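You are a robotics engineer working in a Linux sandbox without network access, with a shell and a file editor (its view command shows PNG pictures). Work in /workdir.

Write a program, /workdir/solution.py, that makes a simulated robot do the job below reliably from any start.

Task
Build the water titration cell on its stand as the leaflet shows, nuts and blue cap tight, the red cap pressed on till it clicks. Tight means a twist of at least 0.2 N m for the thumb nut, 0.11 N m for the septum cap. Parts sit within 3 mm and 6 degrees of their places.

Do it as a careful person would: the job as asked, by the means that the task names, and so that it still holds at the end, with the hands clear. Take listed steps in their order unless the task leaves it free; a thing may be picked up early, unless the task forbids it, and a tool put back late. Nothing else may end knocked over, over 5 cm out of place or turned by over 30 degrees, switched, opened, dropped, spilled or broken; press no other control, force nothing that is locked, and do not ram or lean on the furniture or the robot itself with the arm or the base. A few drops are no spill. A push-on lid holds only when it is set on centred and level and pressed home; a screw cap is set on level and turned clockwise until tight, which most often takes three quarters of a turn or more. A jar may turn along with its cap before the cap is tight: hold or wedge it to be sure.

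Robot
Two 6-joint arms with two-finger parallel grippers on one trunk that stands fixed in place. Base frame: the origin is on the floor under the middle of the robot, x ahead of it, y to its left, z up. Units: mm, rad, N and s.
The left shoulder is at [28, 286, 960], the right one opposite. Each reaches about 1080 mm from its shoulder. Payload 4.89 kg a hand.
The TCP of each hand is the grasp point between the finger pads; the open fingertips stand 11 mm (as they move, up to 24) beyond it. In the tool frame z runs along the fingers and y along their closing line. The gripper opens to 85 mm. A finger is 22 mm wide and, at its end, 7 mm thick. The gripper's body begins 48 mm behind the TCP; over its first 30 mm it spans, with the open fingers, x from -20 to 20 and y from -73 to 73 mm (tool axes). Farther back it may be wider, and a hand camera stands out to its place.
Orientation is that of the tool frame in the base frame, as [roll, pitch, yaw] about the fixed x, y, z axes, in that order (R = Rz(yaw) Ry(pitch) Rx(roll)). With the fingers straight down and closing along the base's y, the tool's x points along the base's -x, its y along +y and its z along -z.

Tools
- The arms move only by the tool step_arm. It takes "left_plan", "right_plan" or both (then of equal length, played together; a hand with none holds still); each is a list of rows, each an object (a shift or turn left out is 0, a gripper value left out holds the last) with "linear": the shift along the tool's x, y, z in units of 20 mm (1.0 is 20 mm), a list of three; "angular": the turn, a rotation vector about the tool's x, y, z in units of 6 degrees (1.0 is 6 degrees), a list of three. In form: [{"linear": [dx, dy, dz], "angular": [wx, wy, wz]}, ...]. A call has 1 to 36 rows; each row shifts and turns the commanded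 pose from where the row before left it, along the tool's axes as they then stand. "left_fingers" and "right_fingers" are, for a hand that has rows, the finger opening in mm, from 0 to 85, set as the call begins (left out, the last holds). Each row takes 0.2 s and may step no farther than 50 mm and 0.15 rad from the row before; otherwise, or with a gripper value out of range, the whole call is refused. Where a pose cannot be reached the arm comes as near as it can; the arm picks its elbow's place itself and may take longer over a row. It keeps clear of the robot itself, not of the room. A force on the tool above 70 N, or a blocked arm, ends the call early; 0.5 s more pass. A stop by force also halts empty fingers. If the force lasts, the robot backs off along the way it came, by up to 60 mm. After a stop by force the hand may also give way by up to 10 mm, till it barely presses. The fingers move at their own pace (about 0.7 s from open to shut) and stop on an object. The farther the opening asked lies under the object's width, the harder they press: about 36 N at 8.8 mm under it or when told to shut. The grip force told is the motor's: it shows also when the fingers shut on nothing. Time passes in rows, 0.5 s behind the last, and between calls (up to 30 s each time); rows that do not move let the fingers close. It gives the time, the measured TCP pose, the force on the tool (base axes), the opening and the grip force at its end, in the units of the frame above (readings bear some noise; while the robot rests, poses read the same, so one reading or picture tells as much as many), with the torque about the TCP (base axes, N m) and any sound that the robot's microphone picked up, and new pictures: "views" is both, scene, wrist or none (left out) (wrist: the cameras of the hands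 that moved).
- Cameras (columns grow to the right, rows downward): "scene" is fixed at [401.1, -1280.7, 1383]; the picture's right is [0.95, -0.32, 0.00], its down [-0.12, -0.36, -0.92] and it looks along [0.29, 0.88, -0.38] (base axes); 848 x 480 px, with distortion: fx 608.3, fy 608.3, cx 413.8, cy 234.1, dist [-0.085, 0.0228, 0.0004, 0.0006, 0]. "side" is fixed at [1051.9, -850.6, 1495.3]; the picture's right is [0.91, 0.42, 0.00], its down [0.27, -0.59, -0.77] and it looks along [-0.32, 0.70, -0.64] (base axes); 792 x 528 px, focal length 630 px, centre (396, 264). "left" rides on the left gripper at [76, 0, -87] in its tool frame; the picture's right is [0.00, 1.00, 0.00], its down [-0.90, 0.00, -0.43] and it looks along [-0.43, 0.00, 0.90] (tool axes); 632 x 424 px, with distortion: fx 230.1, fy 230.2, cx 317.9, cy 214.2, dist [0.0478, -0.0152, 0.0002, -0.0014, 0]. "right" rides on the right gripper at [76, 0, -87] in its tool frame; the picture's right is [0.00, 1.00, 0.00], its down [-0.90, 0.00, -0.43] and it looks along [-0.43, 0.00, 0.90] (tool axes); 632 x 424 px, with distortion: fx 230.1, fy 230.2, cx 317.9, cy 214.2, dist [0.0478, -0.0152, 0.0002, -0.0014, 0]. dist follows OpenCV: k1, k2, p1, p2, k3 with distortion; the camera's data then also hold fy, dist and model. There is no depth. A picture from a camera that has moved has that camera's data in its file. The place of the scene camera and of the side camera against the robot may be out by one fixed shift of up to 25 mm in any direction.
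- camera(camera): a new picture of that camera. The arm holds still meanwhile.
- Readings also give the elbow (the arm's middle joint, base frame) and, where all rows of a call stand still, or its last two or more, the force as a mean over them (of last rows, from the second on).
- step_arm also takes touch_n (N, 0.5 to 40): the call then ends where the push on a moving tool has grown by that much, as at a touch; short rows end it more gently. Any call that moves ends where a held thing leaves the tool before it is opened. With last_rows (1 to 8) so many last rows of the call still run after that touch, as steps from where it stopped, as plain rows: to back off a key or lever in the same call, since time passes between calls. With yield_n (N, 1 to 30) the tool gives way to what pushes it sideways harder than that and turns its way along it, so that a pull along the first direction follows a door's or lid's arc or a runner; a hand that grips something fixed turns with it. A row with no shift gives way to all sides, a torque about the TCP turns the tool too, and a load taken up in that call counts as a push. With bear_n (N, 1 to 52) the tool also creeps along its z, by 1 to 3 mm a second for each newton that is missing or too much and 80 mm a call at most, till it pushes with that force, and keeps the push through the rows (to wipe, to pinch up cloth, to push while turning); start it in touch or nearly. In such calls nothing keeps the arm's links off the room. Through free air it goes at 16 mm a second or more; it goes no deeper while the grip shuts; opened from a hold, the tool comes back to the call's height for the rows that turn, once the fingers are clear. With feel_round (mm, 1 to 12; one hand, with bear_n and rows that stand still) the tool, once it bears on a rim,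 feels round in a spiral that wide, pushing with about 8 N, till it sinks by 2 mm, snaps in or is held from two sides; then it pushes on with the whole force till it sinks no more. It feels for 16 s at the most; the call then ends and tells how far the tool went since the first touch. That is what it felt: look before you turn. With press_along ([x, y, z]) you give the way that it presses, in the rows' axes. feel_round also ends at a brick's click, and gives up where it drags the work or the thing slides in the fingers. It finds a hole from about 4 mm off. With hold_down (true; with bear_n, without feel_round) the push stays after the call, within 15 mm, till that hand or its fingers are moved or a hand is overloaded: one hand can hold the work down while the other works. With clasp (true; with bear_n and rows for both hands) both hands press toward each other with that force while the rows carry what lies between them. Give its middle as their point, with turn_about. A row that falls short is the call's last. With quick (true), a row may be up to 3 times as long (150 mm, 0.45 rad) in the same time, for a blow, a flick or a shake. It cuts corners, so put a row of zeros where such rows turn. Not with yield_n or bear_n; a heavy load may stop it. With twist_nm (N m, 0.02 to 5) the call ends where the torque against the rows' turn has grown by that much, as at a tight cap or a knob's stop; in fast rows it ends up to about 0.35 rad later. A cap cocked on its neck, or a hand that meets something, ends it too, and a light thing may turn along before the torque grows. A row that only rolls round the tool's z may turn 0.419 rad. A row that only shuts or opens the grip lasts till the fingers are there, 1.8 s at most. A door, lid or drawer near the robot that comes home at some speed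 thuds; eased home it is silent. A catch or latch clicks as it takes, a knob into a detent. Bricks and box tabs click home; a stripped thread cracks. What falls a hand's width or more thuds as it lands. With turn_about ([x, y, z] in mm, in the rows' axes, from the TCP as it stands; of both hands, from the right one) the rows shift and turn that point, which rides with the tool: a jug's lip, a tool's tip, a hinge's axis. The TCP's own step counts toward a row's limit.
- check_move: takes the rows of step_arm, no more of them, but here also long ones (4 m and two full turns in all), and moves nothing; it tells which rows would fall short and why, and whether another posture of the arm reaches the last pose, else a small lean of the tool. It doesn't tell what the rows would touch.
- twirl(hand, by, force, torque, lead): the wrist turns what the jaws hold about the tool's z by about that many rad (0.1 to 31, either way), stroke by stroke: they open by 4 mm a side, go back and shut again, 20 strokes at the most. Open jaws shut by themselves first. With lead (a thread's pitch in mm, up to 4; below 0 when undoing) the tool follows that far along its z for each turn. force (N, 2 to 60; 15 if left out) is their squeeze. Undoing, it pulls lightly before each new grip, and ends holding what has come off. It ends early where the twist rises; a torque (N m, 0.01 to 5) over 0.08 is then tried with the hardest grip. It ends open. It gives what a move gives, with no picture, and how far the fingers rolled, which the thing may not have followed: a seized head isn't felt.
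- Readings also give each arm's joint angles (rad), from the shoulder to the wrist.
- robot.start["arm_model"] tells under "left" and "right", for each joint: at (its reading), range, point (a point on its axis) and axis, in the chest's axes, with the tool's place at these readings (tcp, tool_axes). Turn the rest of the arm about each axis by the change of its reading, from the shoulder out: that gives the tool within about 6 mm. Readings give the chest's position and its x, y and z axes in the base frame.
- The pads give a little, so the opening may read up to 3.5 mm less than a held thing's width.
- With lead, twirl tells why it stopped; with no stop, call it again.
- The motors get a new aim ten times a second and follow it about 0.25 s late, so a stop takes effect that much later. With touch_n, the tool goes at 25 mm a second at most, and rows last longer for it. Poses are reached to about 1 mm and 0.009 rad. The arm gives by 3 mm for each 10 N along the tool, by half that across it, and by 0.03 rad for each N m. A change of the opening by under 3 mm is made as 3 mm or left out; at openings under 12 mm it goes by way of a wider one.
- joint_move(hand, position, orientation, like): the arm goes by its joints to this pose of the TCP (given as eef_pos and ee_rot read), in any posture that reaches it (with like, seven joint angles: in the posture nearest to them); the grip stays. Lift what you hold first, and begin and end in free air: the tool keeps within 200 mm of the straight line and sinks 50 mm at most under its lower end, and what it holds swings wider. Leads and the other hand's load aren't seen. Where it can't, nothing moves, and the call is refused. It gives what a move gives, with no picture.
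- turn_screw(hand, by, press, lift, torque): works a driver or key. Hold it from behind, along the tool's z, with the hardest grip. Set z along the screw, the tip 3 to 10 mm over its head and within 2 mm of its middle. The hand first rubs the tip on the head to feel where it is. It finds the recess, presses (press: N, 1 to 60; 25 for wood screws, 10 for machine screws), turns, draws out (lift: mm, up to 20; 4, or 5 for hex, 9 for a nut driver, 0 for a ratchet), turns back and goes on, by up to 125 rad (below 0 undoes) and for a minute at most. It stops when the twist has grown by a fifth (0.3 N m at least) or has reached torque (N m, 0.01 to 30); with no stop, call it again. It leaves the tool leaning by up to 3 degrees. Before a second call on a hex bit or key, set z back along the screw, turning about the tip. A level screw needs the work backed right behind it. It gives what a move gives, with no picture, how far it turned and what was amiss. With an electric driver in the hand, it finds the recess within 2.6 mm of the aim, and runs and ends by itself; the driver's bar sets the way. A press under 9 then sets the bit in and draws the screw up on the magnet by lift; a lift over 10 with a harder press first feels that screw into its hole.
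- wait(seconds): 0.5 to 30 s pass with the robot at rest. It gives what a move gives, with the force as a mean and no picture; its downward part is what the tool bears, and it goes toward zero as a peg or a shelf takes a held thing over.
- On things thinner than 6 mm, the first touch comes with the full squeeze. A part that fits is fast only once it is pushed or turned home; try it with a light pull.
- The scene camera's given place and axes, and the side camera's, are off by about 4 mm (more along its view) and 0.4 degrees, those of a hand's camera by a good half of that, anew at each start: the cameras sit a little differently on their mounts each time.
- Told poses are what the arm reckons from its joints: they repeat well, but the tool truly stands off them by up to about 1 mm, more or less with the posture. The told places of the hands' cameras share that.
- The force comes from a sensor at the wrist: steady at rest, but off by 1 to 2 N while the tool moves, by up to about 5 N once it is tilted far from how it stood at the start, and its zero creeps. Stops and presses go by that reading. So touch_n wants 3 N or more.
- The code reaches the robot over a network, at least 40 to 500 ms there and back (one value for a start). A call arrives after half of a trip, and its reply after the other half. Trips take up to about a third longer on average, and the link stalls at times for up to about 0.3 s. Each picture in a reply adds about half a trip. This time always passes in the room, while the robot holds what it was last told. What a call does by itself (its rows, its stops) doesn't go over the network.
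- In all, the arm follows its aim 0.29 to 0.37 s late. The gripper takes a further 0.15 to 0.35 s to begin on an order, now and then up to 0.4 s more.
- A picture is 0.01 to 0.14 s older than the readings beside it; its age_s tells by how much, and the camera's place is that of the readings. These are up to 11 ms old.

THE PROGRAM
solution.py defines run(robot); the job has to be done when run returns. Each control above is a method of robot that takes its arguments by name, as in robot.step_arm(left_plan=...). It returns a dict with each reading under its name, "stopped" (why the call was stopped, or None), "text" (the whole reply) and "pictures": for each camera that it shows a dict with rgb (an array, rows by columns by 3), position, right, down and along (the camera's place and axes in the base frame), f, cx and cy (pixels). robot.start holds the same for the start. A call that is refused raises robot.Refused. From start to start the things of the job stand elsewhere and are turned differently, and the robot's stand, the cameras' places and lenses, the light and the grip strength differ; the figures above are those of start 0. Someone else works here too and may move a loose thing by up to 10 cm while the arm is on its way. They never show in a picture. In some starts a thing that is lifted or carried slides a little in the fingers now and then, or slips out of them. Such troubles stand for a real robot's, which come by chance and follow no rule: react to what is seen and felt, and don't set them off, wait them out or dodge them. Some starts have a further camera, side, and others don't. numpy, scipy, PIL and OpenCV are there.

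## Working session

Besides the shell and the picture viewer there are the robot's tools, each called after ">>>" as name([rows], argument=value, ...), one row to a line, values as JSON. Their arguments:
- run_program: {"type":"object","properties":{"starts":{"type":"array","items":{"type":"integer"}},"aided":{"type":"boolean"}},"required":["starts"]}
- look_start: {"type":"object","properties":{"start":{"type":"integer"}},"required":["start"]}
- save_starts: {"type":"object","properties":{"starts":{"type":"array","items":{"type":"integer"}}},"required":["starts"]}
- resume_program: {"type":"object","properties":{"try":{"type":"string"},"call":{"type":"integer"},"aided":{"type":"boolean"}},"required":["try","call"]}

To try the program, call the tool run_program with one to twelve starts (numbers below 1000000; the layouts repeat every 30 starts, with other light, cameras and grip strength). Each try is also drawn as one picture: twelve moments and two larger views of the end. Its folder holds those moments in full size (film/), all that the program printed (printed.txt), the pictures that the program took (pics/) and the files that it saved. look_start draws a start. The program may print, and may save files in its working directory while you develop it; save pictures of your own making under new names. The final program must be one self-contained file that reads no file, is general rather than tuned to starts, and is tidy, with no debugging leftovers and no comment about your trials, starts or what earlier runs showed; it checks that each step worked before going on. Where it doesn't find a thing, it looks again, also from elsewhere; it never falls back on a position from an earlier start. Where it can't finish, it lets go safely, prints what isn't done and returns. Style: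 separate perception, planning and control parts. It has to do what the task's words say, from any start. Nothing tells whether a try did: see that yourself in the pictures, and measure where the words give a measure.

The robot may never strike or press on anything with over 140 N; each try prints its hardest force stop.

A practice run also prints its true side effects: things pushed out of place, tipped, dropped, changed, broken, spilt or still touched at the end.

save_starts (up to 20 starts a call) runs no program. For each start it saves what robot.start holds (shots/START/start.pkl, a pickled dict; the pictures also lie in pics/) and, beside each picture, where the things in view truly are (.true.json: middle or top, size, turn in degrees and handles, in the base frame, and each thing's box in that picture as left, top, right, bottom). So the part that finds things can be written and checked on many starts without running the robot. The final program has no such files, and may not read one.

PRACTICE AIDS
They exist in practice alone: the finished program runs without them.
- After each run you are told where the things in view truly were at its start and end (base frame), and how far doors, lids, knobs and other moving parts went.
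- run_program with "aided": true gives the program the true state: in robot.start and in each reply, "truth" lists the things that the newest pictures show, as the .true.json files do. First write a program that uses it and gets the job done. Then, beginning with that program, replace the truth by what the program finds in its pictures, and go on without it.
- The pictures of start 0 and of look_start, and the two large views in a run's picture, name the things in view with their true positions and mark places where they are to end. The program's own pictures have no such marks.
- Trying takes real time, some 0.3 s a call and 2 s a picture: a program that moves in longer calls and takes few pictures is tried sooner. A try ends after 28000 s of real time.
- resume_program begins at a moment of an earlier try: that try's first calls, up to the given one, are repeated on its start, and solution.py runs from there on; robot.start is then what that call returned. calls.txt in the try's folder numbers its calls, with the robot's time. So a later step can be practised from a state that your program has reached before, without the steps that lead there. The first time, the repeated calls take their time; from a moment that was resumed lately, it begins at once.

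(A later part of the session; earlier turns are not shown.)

```bash
cd /workdir/w && cat src/20_view.py
```

```text
# ======================================================================================================
# Perception
# ======================================================================================================

# Hue (degrees), its spread and the least chroma of each colour, against the bench as the neutral one.
HUES = {'red': (34, 11, 0.3), 'orange': (50, 10, 0.4), 'pink': (24, 14, 0.17), 'yellow': (75, 14, 0.28),
        'green': (163, 25, 0.2), 'blue': (-117, 18, 0.27), 'purple': (-51, 22, 0.14), 'tan': (58, 14, 0.2)}


def ramp(x, low, high):
    return np.clip((x - low) / (high - low), 0, 1)


def camera_pose(picture):
    axes = np.column_stack([picture[k] for k in ('right', 'down', 'along')])
    return pose(picture['position'], Rotation.from_matrix(axes).as_matrix())


class Camera:
    """What is learned about a camera: the correction of its told pose, and the bench's colour in it."""

    def __init__(self):
        self.mount = np.eye(4)
        self.neutral = None


class View:
    """One picture, less the parts that the boxes in `masked` cover."""

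    def __init__(self, picture, camera, masked=()):
        self.told = camera_pose(picture)
        self.camera = camera
        self.focal = np.array([picture['f'], picture.get('fy', picture['f'])])
        self.centre = np.array([picture['cx'], picture['cy']])
        self.dist = np.array(picture.get('dist', np.zeros(5)), float)
        raw = picture['rgb'].astype(np.float32)
        grain = 1.5 * np.median(np.abs(raw - cv2.blur(raw, (3, 3))))
        self.rgb = cv2.GaussianBlur(raw, (0, 0), 0.7 + 0.08 * min(grain, 6))
        self.floor = 1.5 + 0.25 * grain
        self.slant = slant_field(self.rgb, self.floor)
        self.free = self.uncovered(masked)
        self.clipped, self.glare = (np.float32(level > 250) for level in (self.rgb.max(2), cv2.erode(self.rgb.min(2), None)))
        if camera.neutral is None:
            camera.neutral = np.median(self.rgb[self.free > 0], axis=0)
        self.tints = {}

    def uncovered(self, boxes):
        free = np.zeros(self.rgb.shape[:2], np.uint8)
        free[4:-4, 4:-4] = 1
        for corners in boxes:
            outline = cv2.convexHull(np.round(self.project(corners)).astype(np.int32))
            cv2.fillConvexPoly(free, outline, 0)
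            cv2.polylines(free, [outline], True, 0, 3)
        return free

    def tint(self, colour):
        """How much each pixel has this colour (0 to 1). Black and white are judged against their surroundings."""
        if colour not in self.tints:
            r, g, b = np.log((self.rgb + 8) / (self.camera.neutral + 8)).transpose(2, 0, 1)
            hue = (r - g) / 2 ** 0.5 + 1j * (r + g - 2 * b) / 6 ** 0.5
            if colour in HUES:
                angle, spread, chroma = HUES[colour]
                off = np.angle(hue * np.exp(-1j * angle * DEG)) / (spread * DEG)
                tint = np.exp(-off ** 4) * ramp(np.abs(hue), 0.4 * chroma, chroma)
            else:
                light = self.rgb.mean(2)
                wide, close = (cv2.resize(cv2.medianBlur(light[::4, ::4].astype(np.uint8), size), light.shape[::-1])
                               for size in (29, 9))
                contrast = np.log((light + 8) / (8.0 + (np.minimum(wide, close) if colour == 'white' else wide)))
                low, high = {'black': (-0.1, -0.45), 'white': (0.1, 0.35), 'metal': (-0.5, -0.1)}[colour]
                tint = ramp(contrast, low, high) * ramp(np.abs(hue), 0.3, 0.2)
            self.tints[colour] = tint.astype(np.float32)
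        return self.tints[colour]

    @property
    def frame(self):
        return self.told @ self.camera.mount

    @property
    def eye(self):
        return self.frame[:3, 3]

    def project(self, points):
        frame = self.frame
        p = (points - frame[:3, 3]) @ frame[:3, :3]
        depth = np.maximum(p[..., 2], 1e-2)
        x, y = np.clip(p[..., 0] / depth, -4, 4), np.clip(p[..., 1] / depth, -4, 4)
        k1, k2, p1, p2, k3 = self.dist
        r2 = np.minimum(x * x + y * y, 3.0)
        gain = 1 + r2 * (k1 + r2 * (k2 + r2 * k3))
        return np.stack([x * gain + 2 * p1 * x * y + p2 * (r2 + 2 * x * x),
                         y * gain + p1 * (r2 + 2 * y * y) + 2 * p2 * x * y], -1) * self.focal + self.centre

    @staticmethod
    def read(image, pixels, how=cv2.INTER_LINEAR):
        grid = pixels.astype(np.float32).reshape(len(pixels), -1, 2)
        return cv2.remap(image, grid, None, how).reshape(pixels.shape[:-1] + image.shape[2:])

    def shows(self, pixels):
        return self.read(self.free, pixels, cv2.INTER_NEAREST) > 0

    def edges(self, shape, T, others=(), spacing=3.0):
        """The edges of a shape at T that face this camera: their points and their normals in the picture."""
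        eye = self.eye
        step = spacing * np.linalg.norm(eye - T[:3, 3]) / self.focal[0]
        points, tangents = shape.edges(apply(inverse(T), eye), step)
        points, tangents = apply(T, points), tangents @ T[:3, :3].T
        seen = self.unhidden(points, others) & (np.abs((unit(points - eye) * tangents).sum(1)) < 0.93)
        points, tangents = points[seen], tangents[seen]
        along = unit(self.project(points + 0.1 * tangents) - self.project(points))
        return points, np.column_stack([-along[:, 1], along[:, 0]])

    def unhidden(self, points, others):
        """Which points none of the `others` (shapes with poses) hides."""
        eye, seen = self.eye, np.ones(len(points), bool)
        sight = unit(points - eye)
        for shape, T in others:
            to_it = apply(T, shape.middle) - eye
            near = seen & (to_it @ to_it - (sight @ to_it) ** 2 < shape.extent ** 2)
            if near.any():
                back = inverse(T)
                seen[near] = ~shape.hides(apply(back, points[near]), apply(back, eye))
        return seen

    def agreement(self, pixels, normals):
        """1 where the picture has an edge with this normal, 0 where it has none, -1 where one crosses."""
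        slant = self.read(self.slant, pixels)
        nx, ny = normals[..., 0], normals[..., 1]
        return slant[..., 0] * (nx * nx - ny * ny) + slant[..., 1] * 2 * nx * ny

    def nearest_edges(self, pixels, normals, reach):
        """How far along each normal the likeliest edge lies (px), and how clear it is (0 to 1)."""
        steps = np.arange(-reach - 1, reach + 1.01, 0.5)
        line = pixels[:, None] + normals[:, None] * steps[:, None]
        colours = self.read(self.rgb, line, cv2.INTER_CUBIC)
        slope = np.linalg.norm(colours[:, 2:] - colours[:, :-2], axis=2)
        before, here, after, steps = slope[:, :-2], slope[:, 1:-1], slope[:, 2:], steps[2:-2]
        fits = np.maximum(self.agreement(line[:, 2:-2], normals[:, None]), 0) * self.shows(line[:, 2:-2])
        merit = (here > before) * (here >= after) * fits * np.sqrt(here) * np.exp(-(steps / reach) ** 2)
        best = np.arange(len(pixels)), merit.argmax(1)
        a, b, c = before[best], here[best], after[best]
        offset = steps[best[1]] + 0.25 * np.clip((a - c) / (a - 2 * b + c - 1e-6), -2, 2)
        return offset, (merit[best] > 0) * fits[best] * np.minimum(b / (6 * self.floor), 1)


class HandView(View):
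    """A picture from a hand's camera, less the parts that the hand covers."""

    def __init__(self, picture, camera, tool, opening):
        self.tool, self.opening = tool, opening
        self.boxes = apply(tool, hand_corners(opening)[:12])
        super().__init__(picture, camera, self.boxes)

    def with_fingers(self):
        """The same picture with the fingertips left in, and their frame."""
        view = copy.copy(self)
        view.free = self.uncovered(self.boxes[4:])
        return view, self.tool @ pose(axes=rot_x(np.pi / 2))


def slant_field(rgb, floor):
    """The direction of the colour gradient as a doubled angle, fading where it is weaker than `floor`."""
    gx, gy = (cv2.Sobel(rgb, cv2.CV_32F, *order, scale=0.125) for order in ((1, 0), (0, 1)))
    xx, yy, xy = (gx * gx).sum(2), (gy * gy).sum(2), (gx * gy).sum(2)
    return np.dstack([xx - yy, 2 * xy]) / (xx + yy + np.float32(3 * floor ** 2))[..., None]


def edge_match(shape, T, views, shifts=None, others=()):
    """Mean agreement of the pictures with a shape's edges, at T or at each of several shifts from it.

    An edge that is lost in glare counts little against it.
    """
    moves = np.zeros((1, 3)) if shifts is None else shifts
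    total, count = np.zeros(len(moves)), np.zeros(len(moves))
    for view in views:
        points, normals = view.edges(shape, T, others)
        if len(points):
            pixels = view.project(points + moves[:, None])
            shown = view.shows(pixels)
            total += (view.agreement(pixels, normals) * shown).sum(1)
            count += (shown * (1 - 0.7 * view.read(view.glare, pixels))).sum(1)
    match = total / (count + 8)
    return match[0] if shifts is None else match


ON_BENCH = (5, 5, 0, 0, 0, 0)
FLAT = (5, 5, 0, 0, 0, 0.1)
FREE = (4, 4, 4, 0.1, 0.1, 0.1)
MOUNT_DOUBT = np.array([2.5, 2.5, 2.5, 0.005, 0.005, 0.005])


def twist(step):
    return pose(step[:3], Rotation.from_rotvec(step[3:]).as_matrix())


def untwist(T):
    return np.r_[T[:3, 3], Rotation.from_matrix(T[:3, :3]).as_rotvec()]


def edge_equations(view, shape, T, reach, others):
    """Each edge point, the gradient of its picture position along its normal, its offset and its weight."""
    points, normals = view.edges(shape, T, others)
    pixels = view.project(points)
    shown = view.shows(pixels) if len(points) else np.zeros(0, bool)
    if not shown.any():
        return None
    points, normals, pixels = points[shown], normals[shown], pixels[shown]
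    offset, weight = view.nearest_edges(pixels, normals, reach)
    gradient = ((view.project(points[:, None] + 0.1 * np.eye(3)) - pixels[:, None]) * normals[:, None]).sum(2) / 0.1
    return points, gradient, offset, weight


def fit(items, reaches=(5, 3, 2, 1.5), others=(), camera=None, axes=np.eye(3)):
    """Moves shapes till their edges lie on those in the pictures, and returns their poses.

    An item is a shape, a first pose, its views and the doubt about its shifts and turns along `axes` (0: fixed).
    If a camera is given, its mount is corrected along with them.
    """
    poses = [item[1] for item in items]
    doubt = np.concatenate([item[3] for item in items] + [MOUNT_DOUBT * bool(camera)]).astype(float)
    moved = np.zeros(len(doubt))
    for reach in reaches:
        rows, offsets, weights = [], [], []
        for k, (shape, _, views, _) in enumerate(items):
            middle = apply(poses[k], shape.middle)
            for view in views:
                found = edge_equations(view, shape, poses[k], reach, others)
                if found is None:
                    continue
                points, gradient, offset, weight = found
                block = np.zeros((len(points), len(doubt)))
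                block[:, 6 * k:6 * k + 6] = np.hstack([gradient @ axes, np.cross(points - middle, gradient) @ axes])
                if view.camera is camera:
                    own = view.frame[:3, :3]
                    block[:, -6:] = -np.hstack([gradient @ own, np.cross(points - view.eye, gradient) @ own])
                rows.append(block * doubt), offsets.append(offset), weights.append(weight)
        if not rows:
            break
        rows, offsets, weights = np.vstack(rows), np.concatenate(offsets), np.concatenate(weights)
        if camera:
            moved[-6:] = untwist(camera.mount) / MOUNT_DOUBT
        step = np.zeros(len(doubt))
        for _ in range(6):
            weighted = rows * (weights / (1 + ((offsets - rows @ step) / (0.3 * reach)) ** 2) ** 2)[:, None]
            step = np.linalg.solve(weighted.T @ rows + np.eye(len(doubt)), weighted.T @ offsets - moved)
        moved += step
        step = (step * doubt).reshape(-1, 6)
        for k, item in enumerate(items):
            spin = Rotation.from_rotvec(axes @ step[k, 3:]).as_matrix()
            poses[k] = shifted(turned(poses[k], spin, apply(poses[k], item[0].middle)), axes @ step[k, :3])
        if camera:
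            camera.mount = camera.mount @ twist(step[-1])
    return poses


def refine(shape, T, views, doubt, **options):
    return fit([(shape, T, views, doubt)], **options)[0]


def colour_match(shape, T, views, others=()):
    """How much of a shape's painted surface has its colour in the pictures."""
    total, count = 0.0, 0.0
    points = apply(T, shape.paint)
    for view in views:
        pixels = view.project(points)
        seen = view.shows(pixels) & view.unhidden(points, [(shape, T), *others])
        weight = seen / np.linalg.norm(view.eye - T[:3, 3]) ** 2
        tint = view.read(view.tint(shape.colour), pixels)
        washed_out = view.read(view.clipped, pixels) * (1 - tint) * (shape.colour in HUES)
        total, count = total + weight @ tint, count + weight @ (1 - 0.85 * washed_out)
    return total / count if count else 0.0


def likeness(shape, T, views, others=()):
    """How much the pictures look like this shape at T (0 to 1)."""
    match = edge_match(shape, T, views, others=others)
    return match * min(1.0, 0.1 + 1.5 * colour_match(shape, T, views, others)) if shape.colour else match


def clearer(shape, T, rival, views, others=()):
    """By how much the pictures favour a rival pose over T. Each clear edge counts for a pose, each faint one against it."""
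    sums, count = np.zeros(2), 1
    for (k, P), view in itertools.product(enumerate((T, rival)), views):
        points, normals = view.edges(shape, P, others, 1.5)
        pixels = view.project(points)
        shown = view.shows(pixels) if len(points) else np.zeros(0, bool)
        if shown.any():
            pixels, normals = pixels[shown], normals[shown]
            step = np.linalg.norm(view.read(view.rgb, pixels + normals) - view.read(view.rgb, pixels - normals), axis=1)
            sums[k] += (np.maximum(view.agreement(pixels, normals), 0) * np.minimum(step / (24 * view.floor), 1) - 0.39).sum()
            count += len(pixels) / 2
    return (sums[1] - sums[0]) / count


class Chart:
    """A level grid round a frame's origin, on which pictures are laid out as if seen from straight above."""

    def __init__(self, frame, low, high, cell):
        self.frame, self.low, self.cell = frame, low, cell
        x, y = np.meshgrid(np.arange(low[0], high[0], cell), np.arange(low[1], high[1], cell))
        self.points = apply(frame, np.dstack([x, y, 0 * x]))
        self.points[..., 2] = BENCH

    def vacant(self, others):
        """0 under and close by the `others`, 1 elsewhere."""
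        vacant = np.ones(self.points.shape[:2], np.uint8)
        for shape, T in others:
            cells = (apply(inverse(self.frame) @ T, shape.cloud)[:, :2] - self.low) / self.cell
            cv2.fillConvexPoly(vacant, cv2.convexHull(np.round(cells).astype(np.int32)), 0)
        return cv2.erode(vacant, None)

    def drape(self, others):
        """Lifts the grid onto the tops of the `others`."""
        tops = np.full(self.points.shape[:2], BENCH)
        for shape, T in others:
            points = apply(T, shape.cloud)
            x, y = np.round((apply(inverse(self.frame), points)[:, :2] - self.low) / self.cell).astype(int).T
            on_it = (x >= 0) & (x < tops.shape[1]) & (y >= 0) & (y < tops.shape[0])
            np.maximum.at(tops, (y[on_it], x[on_it]), points[on_it, 2])
        self.points[..., 2] = cv2.morphologyEx(tops, cv2.MORPH_CLOSE, np.ones((3, 3)))

    def blobs(self, views, colour, height, radius):
        """How much of a disc round each grid point, `height` above the bench, has this colour."""
        total, count = 0, 0
        for view in views:
            pixels = view.project(self.points + UP * height)
            weight = view.shows(pixels) * np.float32(300 / np.linalg.norm(self.points - view.eye, axis=2)) ** 3
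            total, count = total + view.read(view.tint(colour), pixels) * weight, count + weight
        mean = total / (count + 0.05)
        inside, around = (cv2.GaussianBlur(mean, (0, 0), k * radius / self.cell) for k in (0.5, 1.5))
        return inside - 0.7 * around

    def outlines(self, views, points, tangents, yaws):
        """The best agreement of a level outline with the pictures at each grid point, and its yaw."""
        slant, count = 0, 0
        for view in views:
            pixels = view.project(self.points + UP * points[:, 2].mean())
            weight = cv2.erode(np.float32(view.shows(pixels)), None)
            weight *= np.float32(300 / np.linalg.norm(self.points - view.eye, axis=2)) ** 2
            slant = slant + slant_field(view.read(view.rgb, pixels), view.floor) * weight[..., None]
            count = count + weight
        slant = slant / (count[..., None] + 0.3 * np.median(count[count > 0]) if count.any() else 1)
        n = int(np.linalg.norm(points[:, :2], axis=1).max() / self.cell) + 2
        scores = []
        for yaw in yaws:
            axes = self.frame[:3, :3].T @ rot_z(yaw)
            (x, y, _), (tx, ty, _) = np.round(axes @ points.T / self.cell).astype(int) + n, axes @ tangents.T
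            mask = np.zeros((2, 2 * n + 1, 2 * n + 1), np.float32)
            np.add.at(mask, (0, y, x), ty * ty - tx * tx)
            np.add.at(mask, (1, y, x), -2 * tx * ty)
            scores.append(sum(cv2.filter2D(slant[..., k], -1, mask[k] / len(x), borderType=cv2.BORDER_CONSTANT)
                              for k in (0, 1)))
        return np.max(scores, 0), np.asarray(yaws)[np.argmax(scores, 0)]

    def peaks(self, score, count, least):
        """The grid indices of the highest peaks."""
        top = (score == maximum_filter(score, int(12 / self.cell) * 2 + 1)) & (score > max(least, 0.35 * score.max()))
        return [tuple(k) for k in np.argwhere(top)[np.argsort(-score[top])[:count]]]


def level_shifts(reach, step):
    line = np.arange(-reach, reach + step / 2, step)
    return np.array(list(itertools.product(line, line, [0.0])))


def best_of(shape, poses, views, shifts, others=()):
    """The best match among these poses, each tried at all the shifts."""
    matches = np.array([edge_match(shape, T, views, shifts, others) for T in poses])
    k, j = np.unravel_index(matches.argmax(), matches.shape)
    return matches[k, j], shifted(poses[k], shifts[j])
```

```bash
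cd /workdir/w && cat src/25_find.py src/40_arm.py
```

```text
# Where a thing is searched by an outline rather than by its colour: the outline's level and the grid's cell.
OUTLINES = {'stand': (38, 2.5), 'holder': (30, 3), 'cover': (10, 3), 'cell': (77, 2), 'seal ring': (8, 2), 'nut': (15, 1.5)}
USUAL_TILT = {'stopper': 180, 'bush': 180, 'drying tube': 90, 'stirrer': 90}  # at most, for a part that has not fallen
IN_HOLDER = {'septum': (46, -24, 24), 'drain': (69, 24, 4), 'indicator': (23, 24, 4)}
LYING_TILTS = {'stopper': (74, 90), 'bush': (76, 90), 'septum': (60, 90), 'generator': (87,), 'drain': (87,), 'indicator': (87,)}
LYING = (5, 5, 0.1, 0.05, 0.05, 0.25)
PERCHED = (5, 5, 4, 0.25, 0.25, 0.25)
LEANING = (5, 5, 0, 0.04, 0.04, 0)


def is_round(kind):
    return kind not in ('stand', 'leaflet', 'holder', 'cover')


def is_lying(T):
    return abs(T[2, 2]) < 0.7


def is_in_holder(kind, T):
    return kind in IN_HOLDER and T[2, 2] > 0.98 and abs(T[2, 3] - BENCH - IN_HOLDER[kind][2]) < 2


def resting_doubt(thing):
    """The doubt about the pose of a thing at rest."""
    if thing.perched:
        return PERCHED
    if is_lying(thing.pose):
        return LYING
    return LEANING if thing.kind in RODS else ON_BENCH if is_round(thing.kind) else FLAT


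def on_bench(shape, axes):
    """The pose in which a shape with these axes touches the bench, with its middle above the origin."""
    return pose(-axes @ shape.middle * (1, 1, 0) + UP * (BENCH - (shape.cloud @ axes[2]).min()), axes)


def postures(kind):
    """The ways in which a part may rest: for each, its poses at the origin and the doubt about them."""
    shape = SHAPES[kind]
    if kind in IN_HOLDER:
        yield [pose(UP * (BENCH + IN_HOLDER[kind][2]))], LEANING if kind in RODS else ON_BENCH
    if kind not in CANNOT_STAND:
        yield [on_bench(shape, np.eye(3))], ON_BENCH
        yield [on_bench(shape, rot_x(np.pi))], ON_BENCH
    yaws = np.arange(0, 360, 20 if shape.height < 50 else 8) * DEG
    for tilt in LYING_TILTS.get(kind, (90,)):
        yield [on_bench(shape, rot_z(yaw) @ rot_y(tilt * DEG)) for yaw in yaws], LYING


def reversed_pose(shape, T):
    """The pose of a part that rests in the same place, the other way round."""
    if is_lying(T):
        return turned(T, rot_z(np.pi), apply(T, shape.paint.mean(0)))
    return turned(T, rot_x(np.pi), apply(T, shape.middle))


def settled(shape, poses, views, doubt, others):
    """The best fit near these poses."""
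    shifts = level_shifts(10.5 if is_lying(poses[0]) and shape.height > 50 else 4.5, 1.5)
    return refine(shape, best_of(shape, poses, views, shifts, others)[1], views, doubt, reaches=(3, 2, 1.5), others=others)


def chart_for(area, cell, others, perched):
    """A chart of an area, and where on it a thing may be: on the free bench, or else perched on a wide thing."""
    chart = Chart(*area, cell)
    wide = [perched and 20 < shape.radius < 200 for shape, _ in others]
    possible = chart.vacant(itertools.compress(others, np.logical_not(wide)))
    if perched:
        chart.drape(itertools.compress(others, wide))
        possible &= chart.points[..., 2] > BENCH + 1
    return chart, possible


def guesses_by_outline(kind, views, area, others, perched):
    """Likely places of a thing in an area of the bench: for each, some poses to try and the doubt about them."""
    level, cell = OUTLINES[kind]
    chart, possible = chart_for(area, cell, others, perched)
    yaws = [0.0] if is_round(kind) or kind == 'stand' else np.arange(0, 360, 4) * DEG
    score, yaw = chart.outlines(views, *SHAPES[kind].outline(level), yaws)
    for k in chart.peaks(score * possible, 10 if kind == 'nut' else 4, 0.1):
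        turns = {'stand': np.arange(-175, 0, 4) * DEG, 'holder': (yaw[k], yaw[k] + np.pi)}.get(kind, [yaw[k]])
        yield [pose(chart.points[k], rot_z(a)) for a in turns], ON_BENCH if is_round(kind) else FLAT
        if kind == 'nut':
            yield [pose(chart.points[k] + UP * level, rot_x(np.pi))], ON_BENCH


def guesses_by_colour(kind, views, area, others, perched):
    shape = SHAPES[kind]
    chart, possible = chart_for(area, 2.5, others, perched)
    for poses, doubt in postures(kind):
        spots = [apply(T, shape.paint.mean(0)) for T in poses]
        level = spots[0][2] - BENCH
        in_holder = level > 30 and kind in IN_HOLDER and not perched
        score = chart.blobs(views, shape.colour, level, shape.radius) * (1 if in_holder else possible)
        for k in chart.peaks(score, 5 if shape.colour in HUES else 14, 0.05):
            yield [shifted(T, chart.points[k] - (spot[0], spot[1], BENCH)) for T, spot in zip(poses, spots)], doubt


def guesses_in_holder(kind, views, area, others, perched):
    for shape, T in others:
        if shape is SHAPES['holder'] and not perched:
            yield [T @ pose(IN_HOLDER[kind])], LEANING if kind in RODS else ON_BENCH


def overlaps(shape, T, others):
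    """Whether a small part at T would stick in another small one that is loose."""
    middle = apply(T, shape.middle)[None]
    return any(cdist(middle, apply(P, other.cloud)).min() < 0.7 * min(shape.radius, shape.height / 2)
               for other, P in others if shape.small and other.small and P[2, 3] < BENCH + 50)


def nearest_views(views, point, count=3):
    """The closest of the views that show a point."""
    showing = [view for view in views if view.shows(view.project(point + circle(6) * 12)).sum() > 3]
    return sorted(showing, key=lambda view: np.linalg.norm(view.eye - point))[:count]


def search(kind, views, area, others=(), fallen=False):
    """The poses of what looks like this thing in an area of the bench, the likeliest first, with their likeness.

    A part that may have fallen is also looked for on top of the others.
    """
    shape, guesses, found = SHAPES[kind], [], []
    for perched in (False, True) if fallen else (False,):
        for guess in ([guesses_by_outline] * (kind in OUTLINES) + [guesses_by_colour] * shape.small
                      + [guesses_in_holder] * (kind in IN_HOLDER)):
            guesses += [(poses, PERCHED if perched else doubt) for poses, doubt in guess(kind, views, area, others, perched)]
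    for poses, doubt in guesses:
        near = nearest_views(views, apply(poses[0], shape.middle), 4)
        if near:
            T = settled(shape, poses, near, doubt, others)
            match = likeness(shape, T, near, others)
            if is_lying(T) and match > 0.15:
                rival = settled(shape, [reversed_pose(shape, T)], near, doubt, others)
                if clearer(shape, T, rival, near, others) > 0:
                    T, match = rival, likeness(shape, rival, near, others)
            unusual = not fallen and angle_between(T[:3, 2], UP) / DEG > USUAL_TILT.get(kind, 0) + 30
            if not overlaps(shape, T, others):
                found.append((match - 0.12 * unusual - 0.04 * (doubt is PERCHED), T))
    return sorted(found, key=lambda item: -item[0])


def find_closely(thing, expected, view, others):
    """The pose of a thing in one close picture, and whether it rests in another way than expected."""
    shape, doubt = thing.shape, resting_doubt(thing)
    seen = refine(shape, expected, [view], doubt, others=others)
    reversible = shape.small and thing.kind not in CANNOT_STAND and not is_in_holder(thing.kind, seen)
    rivals = [[reversed_pose(shape, seen)]] * reversible
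    if is_lying(seen):
        centre = apply(seen, shape.paint.mean(0))
        rivals.append([turned(seen, rot_z(a * DEG), centre) for a in range(30, 331, 15) if abs(a - 180) > 20])
    for poses in rivals:
        rival = settled(shape, poses, [view], doubt, others)
        log('   rival', round(clearer(shape, seen, rival, [view], others), 2))
        if clearer(shape, seen, rival, [view], others) > (0.045 if is_lying(seen) else 0.025):
            return rival, True
    return seen, False


def find_leaflet(views, stand):
    """The leaflet leans behind the stand."""
    shape, axes = SHAPES['leaflet'], stand[:3, :3]
    poses = [stand @ pose((0, 220, 0), rot_z(yaw * DEG) @ rot_x(64 * DEG)) for yaw in range(-14, 15, 2)]
    views = nearest_views(views, apply(stand, (0, 200, 0)), 4)
    T = best_of(shape, poses, views, np.outer(np.arange(-60, 61, 2), axes[:, 1]))[1]
    T = best_of(shape, [T], views, np.outer(np.arange(-160, 161, 2), T[:3, 0]))[1]
    return refine(shape, T, views, FLAT)


def calibrate_by_pads(view):
    """Corrects a hand camera's mount by where the finger pads appear. Returns the pads as an item to fit."""
    pads, (view, frame) = pad_shape(view.opening), view.with_fingers()
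    shifts = np.array(list(itertools.product(np.arange(-9, 9.1, 0.75), repeat=3)))[::2]
    shift = best_of(pads, [frame], [view], shifts)[1][:3, 3] - frame[:3, 3]
    view.camera.mount = view.camera.mount @ pose(-shift @ view.frame[:3, :3])
    item = (pads, frame, [view], np.zeros(6))
    fit([item], (3, 2, 1.5), camera=view.camera)
    return item


def find_in_hand(shape, T, view):
    """The pose of a held, upright part that is expected at T. It may have slid or swung.

    One picture hardly tells how far off a small part is, so that is only believed on strong evidence.
    """
    view, frame = view.with_fingers()
    fingers = [(pad_shape(view.opening, 13), frame)]
    axes = np.column_stack([unit(np.cross(view.tool[:3, 1], UP)), view.tool[:3, 1], UP])
    pivot = apply(view.tool, (0, 0, finger_tip(view.opening) - 6))
    wide, lean = shape.radius > 30, 0.03 * (shape.extent > 30)
    swings = [turned(T, turn(axes[:, 1], a * DEG), pivot) for a in range(-15, 16, 3)]
    swings += [turned(T, rot_z(a * DEG), pivot) for a in range(-16, 17, 2) if wide]
    slides = np.array([axes @ (x, 0, z) for x in range(-8, 9) for z in range(-10, 3)])
    doubt = (1, 0.5, 1 * wide, lean, lean, lean)
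    tries = [refine(shape, start, [view], doubt, others=fingers, axes=axes, reaches=(4, 2.5, 1.5, 1.5))
             for start in (T, best_of(shape, swings, [view], slides, fingers)[1])]
    scores = [likeness(shape, P, [view], fingers) for P in tries]
    log('   in hand', [((apply(P, shape.middle) - apply(T, shape.middle)) @ axes).round(1) for P in tries], [(untwist(P @ inverse(T))[3:] @ axes / DEG).round(1) for P in tries], np.round(scores, 2))
    log_truth(shape, T, axes)
    return tries[int(scores[1] > scores[0] + (0.06 if wide else 0.2))]


def find_tip_and_bore(shape, T, place, entry, view):
    """The pose of a held rod, which may have swung between the pads, and its place.

    They are told by its round tip and by the bore, which are brighter and darker than the face round the bore.
    """
    radius, mouth = shape.pieces[0].outer, apply(place, UP * entry)
    tip, pivot = apply(T, UP * radius), apply(view.tool, (0, 0, finger_tip(view.opening) - 6))
    sight = unit(tip - view.eye)
    across = unit(np.cross(UP, sight))
    toward, light = np.cross(UP, across), view.rgb.mean(2)
    face = np.median(view.read(light, view.project(mouth + 7 * circle(16))))

    def strongest_rim(image, centre, reach, outward, radius):
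        shifts = np.array([x * toward + y * across for x in np.arange(-reach, reach, 0.15) for y in np.arange(-4, 4, 0.15)])
        rim = np.array([np.cos(a) * outward + np.sin(a) * across for a in np.linspace(-1.4, 1.4, 11)])
        inner, outer = (view.read(image, view.project(centre + shifts[:, None] + r * rim)) for r in (radius - 0.9, radius + 0.9))
        step = (inner - outer).mean(1)
        log('   rim', (shifts[step.argmax()] @ np.column_stack([toward, across])).round(1), round(step.max()), round(face))
        return shifts[step.argmax()] * (step.max() > 6)

    off = strongest_rim(np.maximum(light, face), tip, 10, np.cross(across, sight), radius)
    T = turned(T, turn(across, off @ toward / np.linalg.norm(tip - pivot)), pivot)
    return shifted(T, off @ across * across), shifted(place, strongest_rim(-np.minimum(light, face), mouth, 4, toward, radius + 0.5))


def find_place(scene, step, view):
    """A step's place, measured first by the stand or the cover and then by what the part goes on."""
    base = scene['cover'] if scene['cover'].fitted else scene.stand
    marks = [(base.shape, base.pose, FLAT, scene.others(base))]
    if step.host == 'stud':
        marks.append((SHAPES['stud'], scene.stand.pose @ pose((*step.place[:2, 3], 110)), ON_BENCH, scene.others(scene.stand)))
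    elif step.host not in (base.kind, 'cell'):
        host = scene[step.host]
        marks.append((host.shape, host.pose, ON_BENCH, scene.others(host)))
    correction = np.eye(4)
    for (shape, T, doubt, others), reaches in zip(marks, ((5, 3, 2, 1.5), (3, 2, 1.5))):
        found = refine(shape, correction @ T, [view], doubt, others=others, reaches=reaches)
        match = edge_match(shape, found, [view], others=others)
        if shape is SHAPES['cover']:
            rival = settled(shape, [T], [view], doubt, others)
            found = rival if edge_match(shape, rival, [view], others=others) > match + 0.05 else found
        if match > 0.25:
            correction = found @ inverse(T)
        log('   mark', ((correction @ scene.stand.pose @ step.place)[:2, 3] - (scene.stand.pose @ step.place)[:2, 3]), round(heading(found @ inverse(T)) / DEG, 2), round(match, 2))
    return correction @ scene.place_of(step)


def find_at(scene, part, place, view):
    """The pose of a part that was let go at a place, and its likeness. The stirrer may have rolled,
    and the seal ring may ride on the cell's lip.
    """
    shape, others = part.shape, scene.others(part)
    starts, reach, doubt = [[place]], 4.5, resting_doubt(part)
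    if part.kind == 'stirrer':
        starts, reach, doubt = [[turned(place, rot_z(a * DEG), apply(place, shape.middle)) for a in range(0, 180, 15)]], 18, FLAT
    elif part.kind == 'seal ring':
        starts, doubt = [[shifted(place, UP * z)] for z in (0, 2, 4)], FREE
    shifts = level_shifts(reach, 1.5)
    tries = [best_of(shape, poses, [view], shifts[np.linalg.norm(shifts, axis=1) <= reach], others)[1] for poses in starts]
    tries = [refine(shape, T, [view], doubt, others=others, reaches=(3, 2, 1.5, 1.5)) for T in tries]
    return max(((T, likeness(shape, T, [view], others)) for T in tries), key=lambda found: found[1])


class Thing:
    def __init__(self, kind, T=None):
        self.kind, self.shape, self.pose = kind, SHAPES[kind], T
        self.sure, self.fitted, self.perched = False, False, False
        self.in_hand, self.taken = None, None  # while it is held: its pose in the tool frame, and the transfer

    @property
    def middle(self):
        return apply(self.pose, self.shape.middle)

    @property
    def cloud(self):
        return apply(self.pose, self.shape.cloud)


class Scene:
    """Where everything is thought to be. The parts are listed in the order in which they are told apart."""

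    WORK_AREA = ((-570, -243), (570, 270))
    BACK_ROW = Slab.box(-650, 650, 295, 420, 0, 260).surface(20)

    def __init__(self):
        self.stand, self.leaflet, self.holder = Thing('stand'), Thing('leaflet'), Thing('holder')
        self.parts = [Thing(kind) for kind in (
            'cover', 'cell', 'seal ring', 'generator', 'blue cap', 'red cap', 'indicator', 'drain', 'septum',
            'stopper', 'drying tube', 'nut', 'nut', 'bush', 'stirrer')]

    def __getitem__(self, kind):
        return next(thing for thing in self.things() if thing.kind == kind)

    def part_for(self, step):
        return next(part for part in self.parts if part.kind == step.kind and not part.fitted)

    def place_of(self, step):
        return self.stand.pose @ step.place

    def supports(self, part):
        """The things that hold a part above the bench."""
        if part.cloud[:, 2].min() < BENCH + 2:
            return []
        return [thing for thing in self.things(part) if cdist(thing.cloud, part.cloud).min() < 5]

    def before(self, step):
        """The scene as it will be when this step is due."""
        scene = copy.copy(self)
        scene.parts = [copy.copy(part) for part in self.parts]
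        for earlier in itertools.takewhile(lambda other: other is not step, STEPS[sum(part.fitted for part in self.parts):]):
            part = scene.part_for(earlier)
            part.pose, part.fitted = self.place_of(earlier), True
        return scene

    def things(self, *but):
        return [thing for thing in (self.stand, self.leaflet, self.holder, *self.parts)
                if thing.pose is not None and thing not in but]

    def others(self, *but):
        return [(thing.shape, thing.pose) for thing in self.things(*but)]

    def clouds(self, *but):
        return [thing.cloud for thing in self.things(*but)] + [apply(self.stand.pose, self.BACK_ROW)]

    def candidates(self, thing, views, area=None, fallen=False):
        """What looks like a thing in the views: likeness and pose, the best first."""
        found = search(thing.kind, views, area or (self.stand.pose, *self.WORK_AREA), self.others(thing), fallen)
        log('   locate', thing.kind, [(round(float(m), 2), apply(T, thing.shape.middle).round(), T[2, 2].round(1)) for m, T in found[:2]])
        return found

    def locate(self, thing, views, area=None, least=0.3):
        """Searches the views for a thing, and notes its pose if it is there."""
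        found = self.candidates(thing, views, area)
        if found and found[0][0] > least:
            self.note(thing, found[0][1])
            return True
        return False

    def note(self, thing, T):
        thing.pose, thing.sure = T, True
        thing.perched = bool(self.supports(thing)) and not is_in_holder(thing.kind, T)

    def review(self, views):
        """Searches anew for the loose things that these views do not show where they were."""
        for thing in self.things(self.stand, self.leaflet):
            near = nearest_views(views, thing.middle)
            if len(near) > 1 and not thing.fitted and likeness(thing.shape, thing.pose, near, self.others(thing)) < 0.1:
                thing.sure = self.locate(thing, views, around(thing.middle, 140), 0.4)


def around(point, reach):
    """A square area of the bench."""
    return pose(point), (-reach, -reach), (reach, reach)


# ======================================================================================================
# Control
# ======================================================================================================

class Trouble(Exception):
    """A step did not go as planned."""


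class Arm:
    """One arm with its gripper and camera. `aim` follows the pose that the robot was last told."""

    GIVE = np.array([0.2, 0.2, 0.35])  # mm per N along the tool's axes

    def __init__(self, robot, hand):
        self.robot, self.hand = robot, hand
        self.camera, self.pads = Camera(), None
        self.take(robot.start)
        self.aim = self.pose
        self.from_camera = inverse(camera_pose(robot.start['pictures'][hand])) @ self.pose
        self.clicked = False

    def take(self, reply):
        self.reply = reply
        self.pose = pose(reply[self.hand + '_eef_pos'],
                         Rotation.from_euler('xyz', reply[self.hand + '_ee_rot']).as_matrix())
        self.opening = reply[self.hand + '_grip_width']
        self.force = np.array(reply.get(self.hand + '_mean force', reply[self.hand + '_wrist_force']), float)
        self.torque = np.array(reply[self.hand + '_torque'], float)

    def play(self, poses, still=0, fingers=None, **options):
        """Runs through the poses, one row each if they are close enough; returns why it was stopped, or None."""
        poses = [T for A, B in zip([self.aim] + poses, poses) for T in between(A, B, 48, 0.145)]
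        poses += [poses[-1] if poses else self.aim] * still
        if fingers is not None:
            options[self.hand + '_fingers'] = float(np.clip(fingers, 0, 85))
        for first in range(0, len(poses), 36):
            part = poses[first:first + 36]
            steps = [untwist(inverse(A) @ B) for A, B in zip([self.aim] + part, part)]
            rows = [{'linear': (s[:3] / 20).tolist(), 'angular': (s[3:] / (6 * DEG)).tolist()} for s in steps]
            try:
                self.take(self.robot.step_arm(**{self.hand + '_plan': rows}, **options))
            except self.robot.Refused as refusal:
                raise Trouble(f'a move was refused: {refusal}') from refusal
            self.clicked |= bool(re.search('heard:.*(click|snap)', self.reply['text']))
            self.aim = part[-1]
            trace(self, options)
            if self.reply['stopped']:
                self.aim = self.pose
                return self.reply['stopped']
        return None

    def line(self, goal, step, **options):
        return self.play(between(self.aim, goal, step, 0.13), **options)

    def follow(self, poses, **options):
        """A move through free air. If the arm falls a little short, it is sent on to the last pose."""
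        goal = poses[-1]
        for _ in range(3):
            stopped = self.play(poses, still=2, **options)
            short = np.linalg.norm(self.pose[:3, 3] - goal[:3, 3])
            self.aim = self.pose
            if stopped or short > 40:
                raise Trouble(f'the {self.hand} arm did not get through: {stopped or "it fell short"}')
            if short < 3:
                return
            poses = between(self.aim, goal, 5, 0.05)

    def rise(self, by, **options):
        """Straight up, as far as the arm reaches."""
        self.follow([within_reach(self.hand, T) for T in between(self.aim, shifted(self.aim, UP * by), 12, 1)], **options)

    def settle(self, goal, within=0.5):
        """A short, careful move through free air, corrected till the measured pose is the goal."""
        for _ in range(2):
            off = untwist(inverse(self.pose) @ goal)
            if np.linalg.norm(off[:3]) < within and np.linalg.norm(off[3:]) < 0.007:
                return
            if self.line(self.aim @ inverse(self.pose) @ goal, 5, still=1, touch_n=6):
                raise Trouble(f'the {self.hand} hand met something')

    def lower(self, height, step=5.0, touch=4):
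        """Straight down to this height of the TCP. Returns whether a touch stopped it: twice, to rule out noise."""
        for _ in range(5):
            before = self.pose[2, 3]
            if not self.line(shifted(self.aim, UP * (height - before)), step, touch_n=touch):
                return False
            if before - self.pose[2, 3] < 1.5:
                break
            step = 1.5 if self.pose[2, 3] - height < 20 else step
        return True

    def give(self, force):
        """How far the arm gives under a force."""
        axes = self.pose[:3, :3]
        return axes @ (self.GIVE * (force @ axes))

    def torque_about(self, point):
        """The torque on the tool about the upright through a point."""
        return self.torque[2] + np.cross(self.pose[:3, 3] - point, self.force)[2] / 1000

    def feel_round(self, width, force):
        """Feels for a hole under the held part, and pushes the part in."""
        self.play([], still=2, feel_round=width, bear_n=force, press_along=(-UP @ self.aim[:3, :3]).tolist())
        self.aim = self.pose

    def push(self, force, zero, floor):
        """From a touch, pushes straight down with this force, but no deeper than the height `floor`."""
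        for _ in range(8):
            missing = UP * force - (self.force - zero)
            if missing[2] < 0.1 * force or self.pose[2, 3] < floor:
                break
            missing *= min(1, 25 / missing[2])
            if self.line(shifted(self.aim, -self.give(missing)), 1.5, still=3):
                break

    def ease(self, zero):
        """Takes the load off the hand without moving it."""
        self.line(shifted(self.aim, self.give(self.force - zero)), 3)

    def jaws(self, opening):
        self.play([], still=4, fingers=opening)
        if opening and self.opening < opening - 2:
            self.play([], still=5)

    def look(self):
        picture = self.robot.camera(camera=self.hand)['pictures'][self.hand]
        self.pose = camera_pose(picture) @ self.from_camera
        view = HandView(picture, self.camera, self.pose, self.opening)
        if self.pads is None:
            self.pads = calibrate_by_pads(view)
            view = HandView(picture, self.camera, self.pose, self.opening)
        keep(self, picture)
        return view
```

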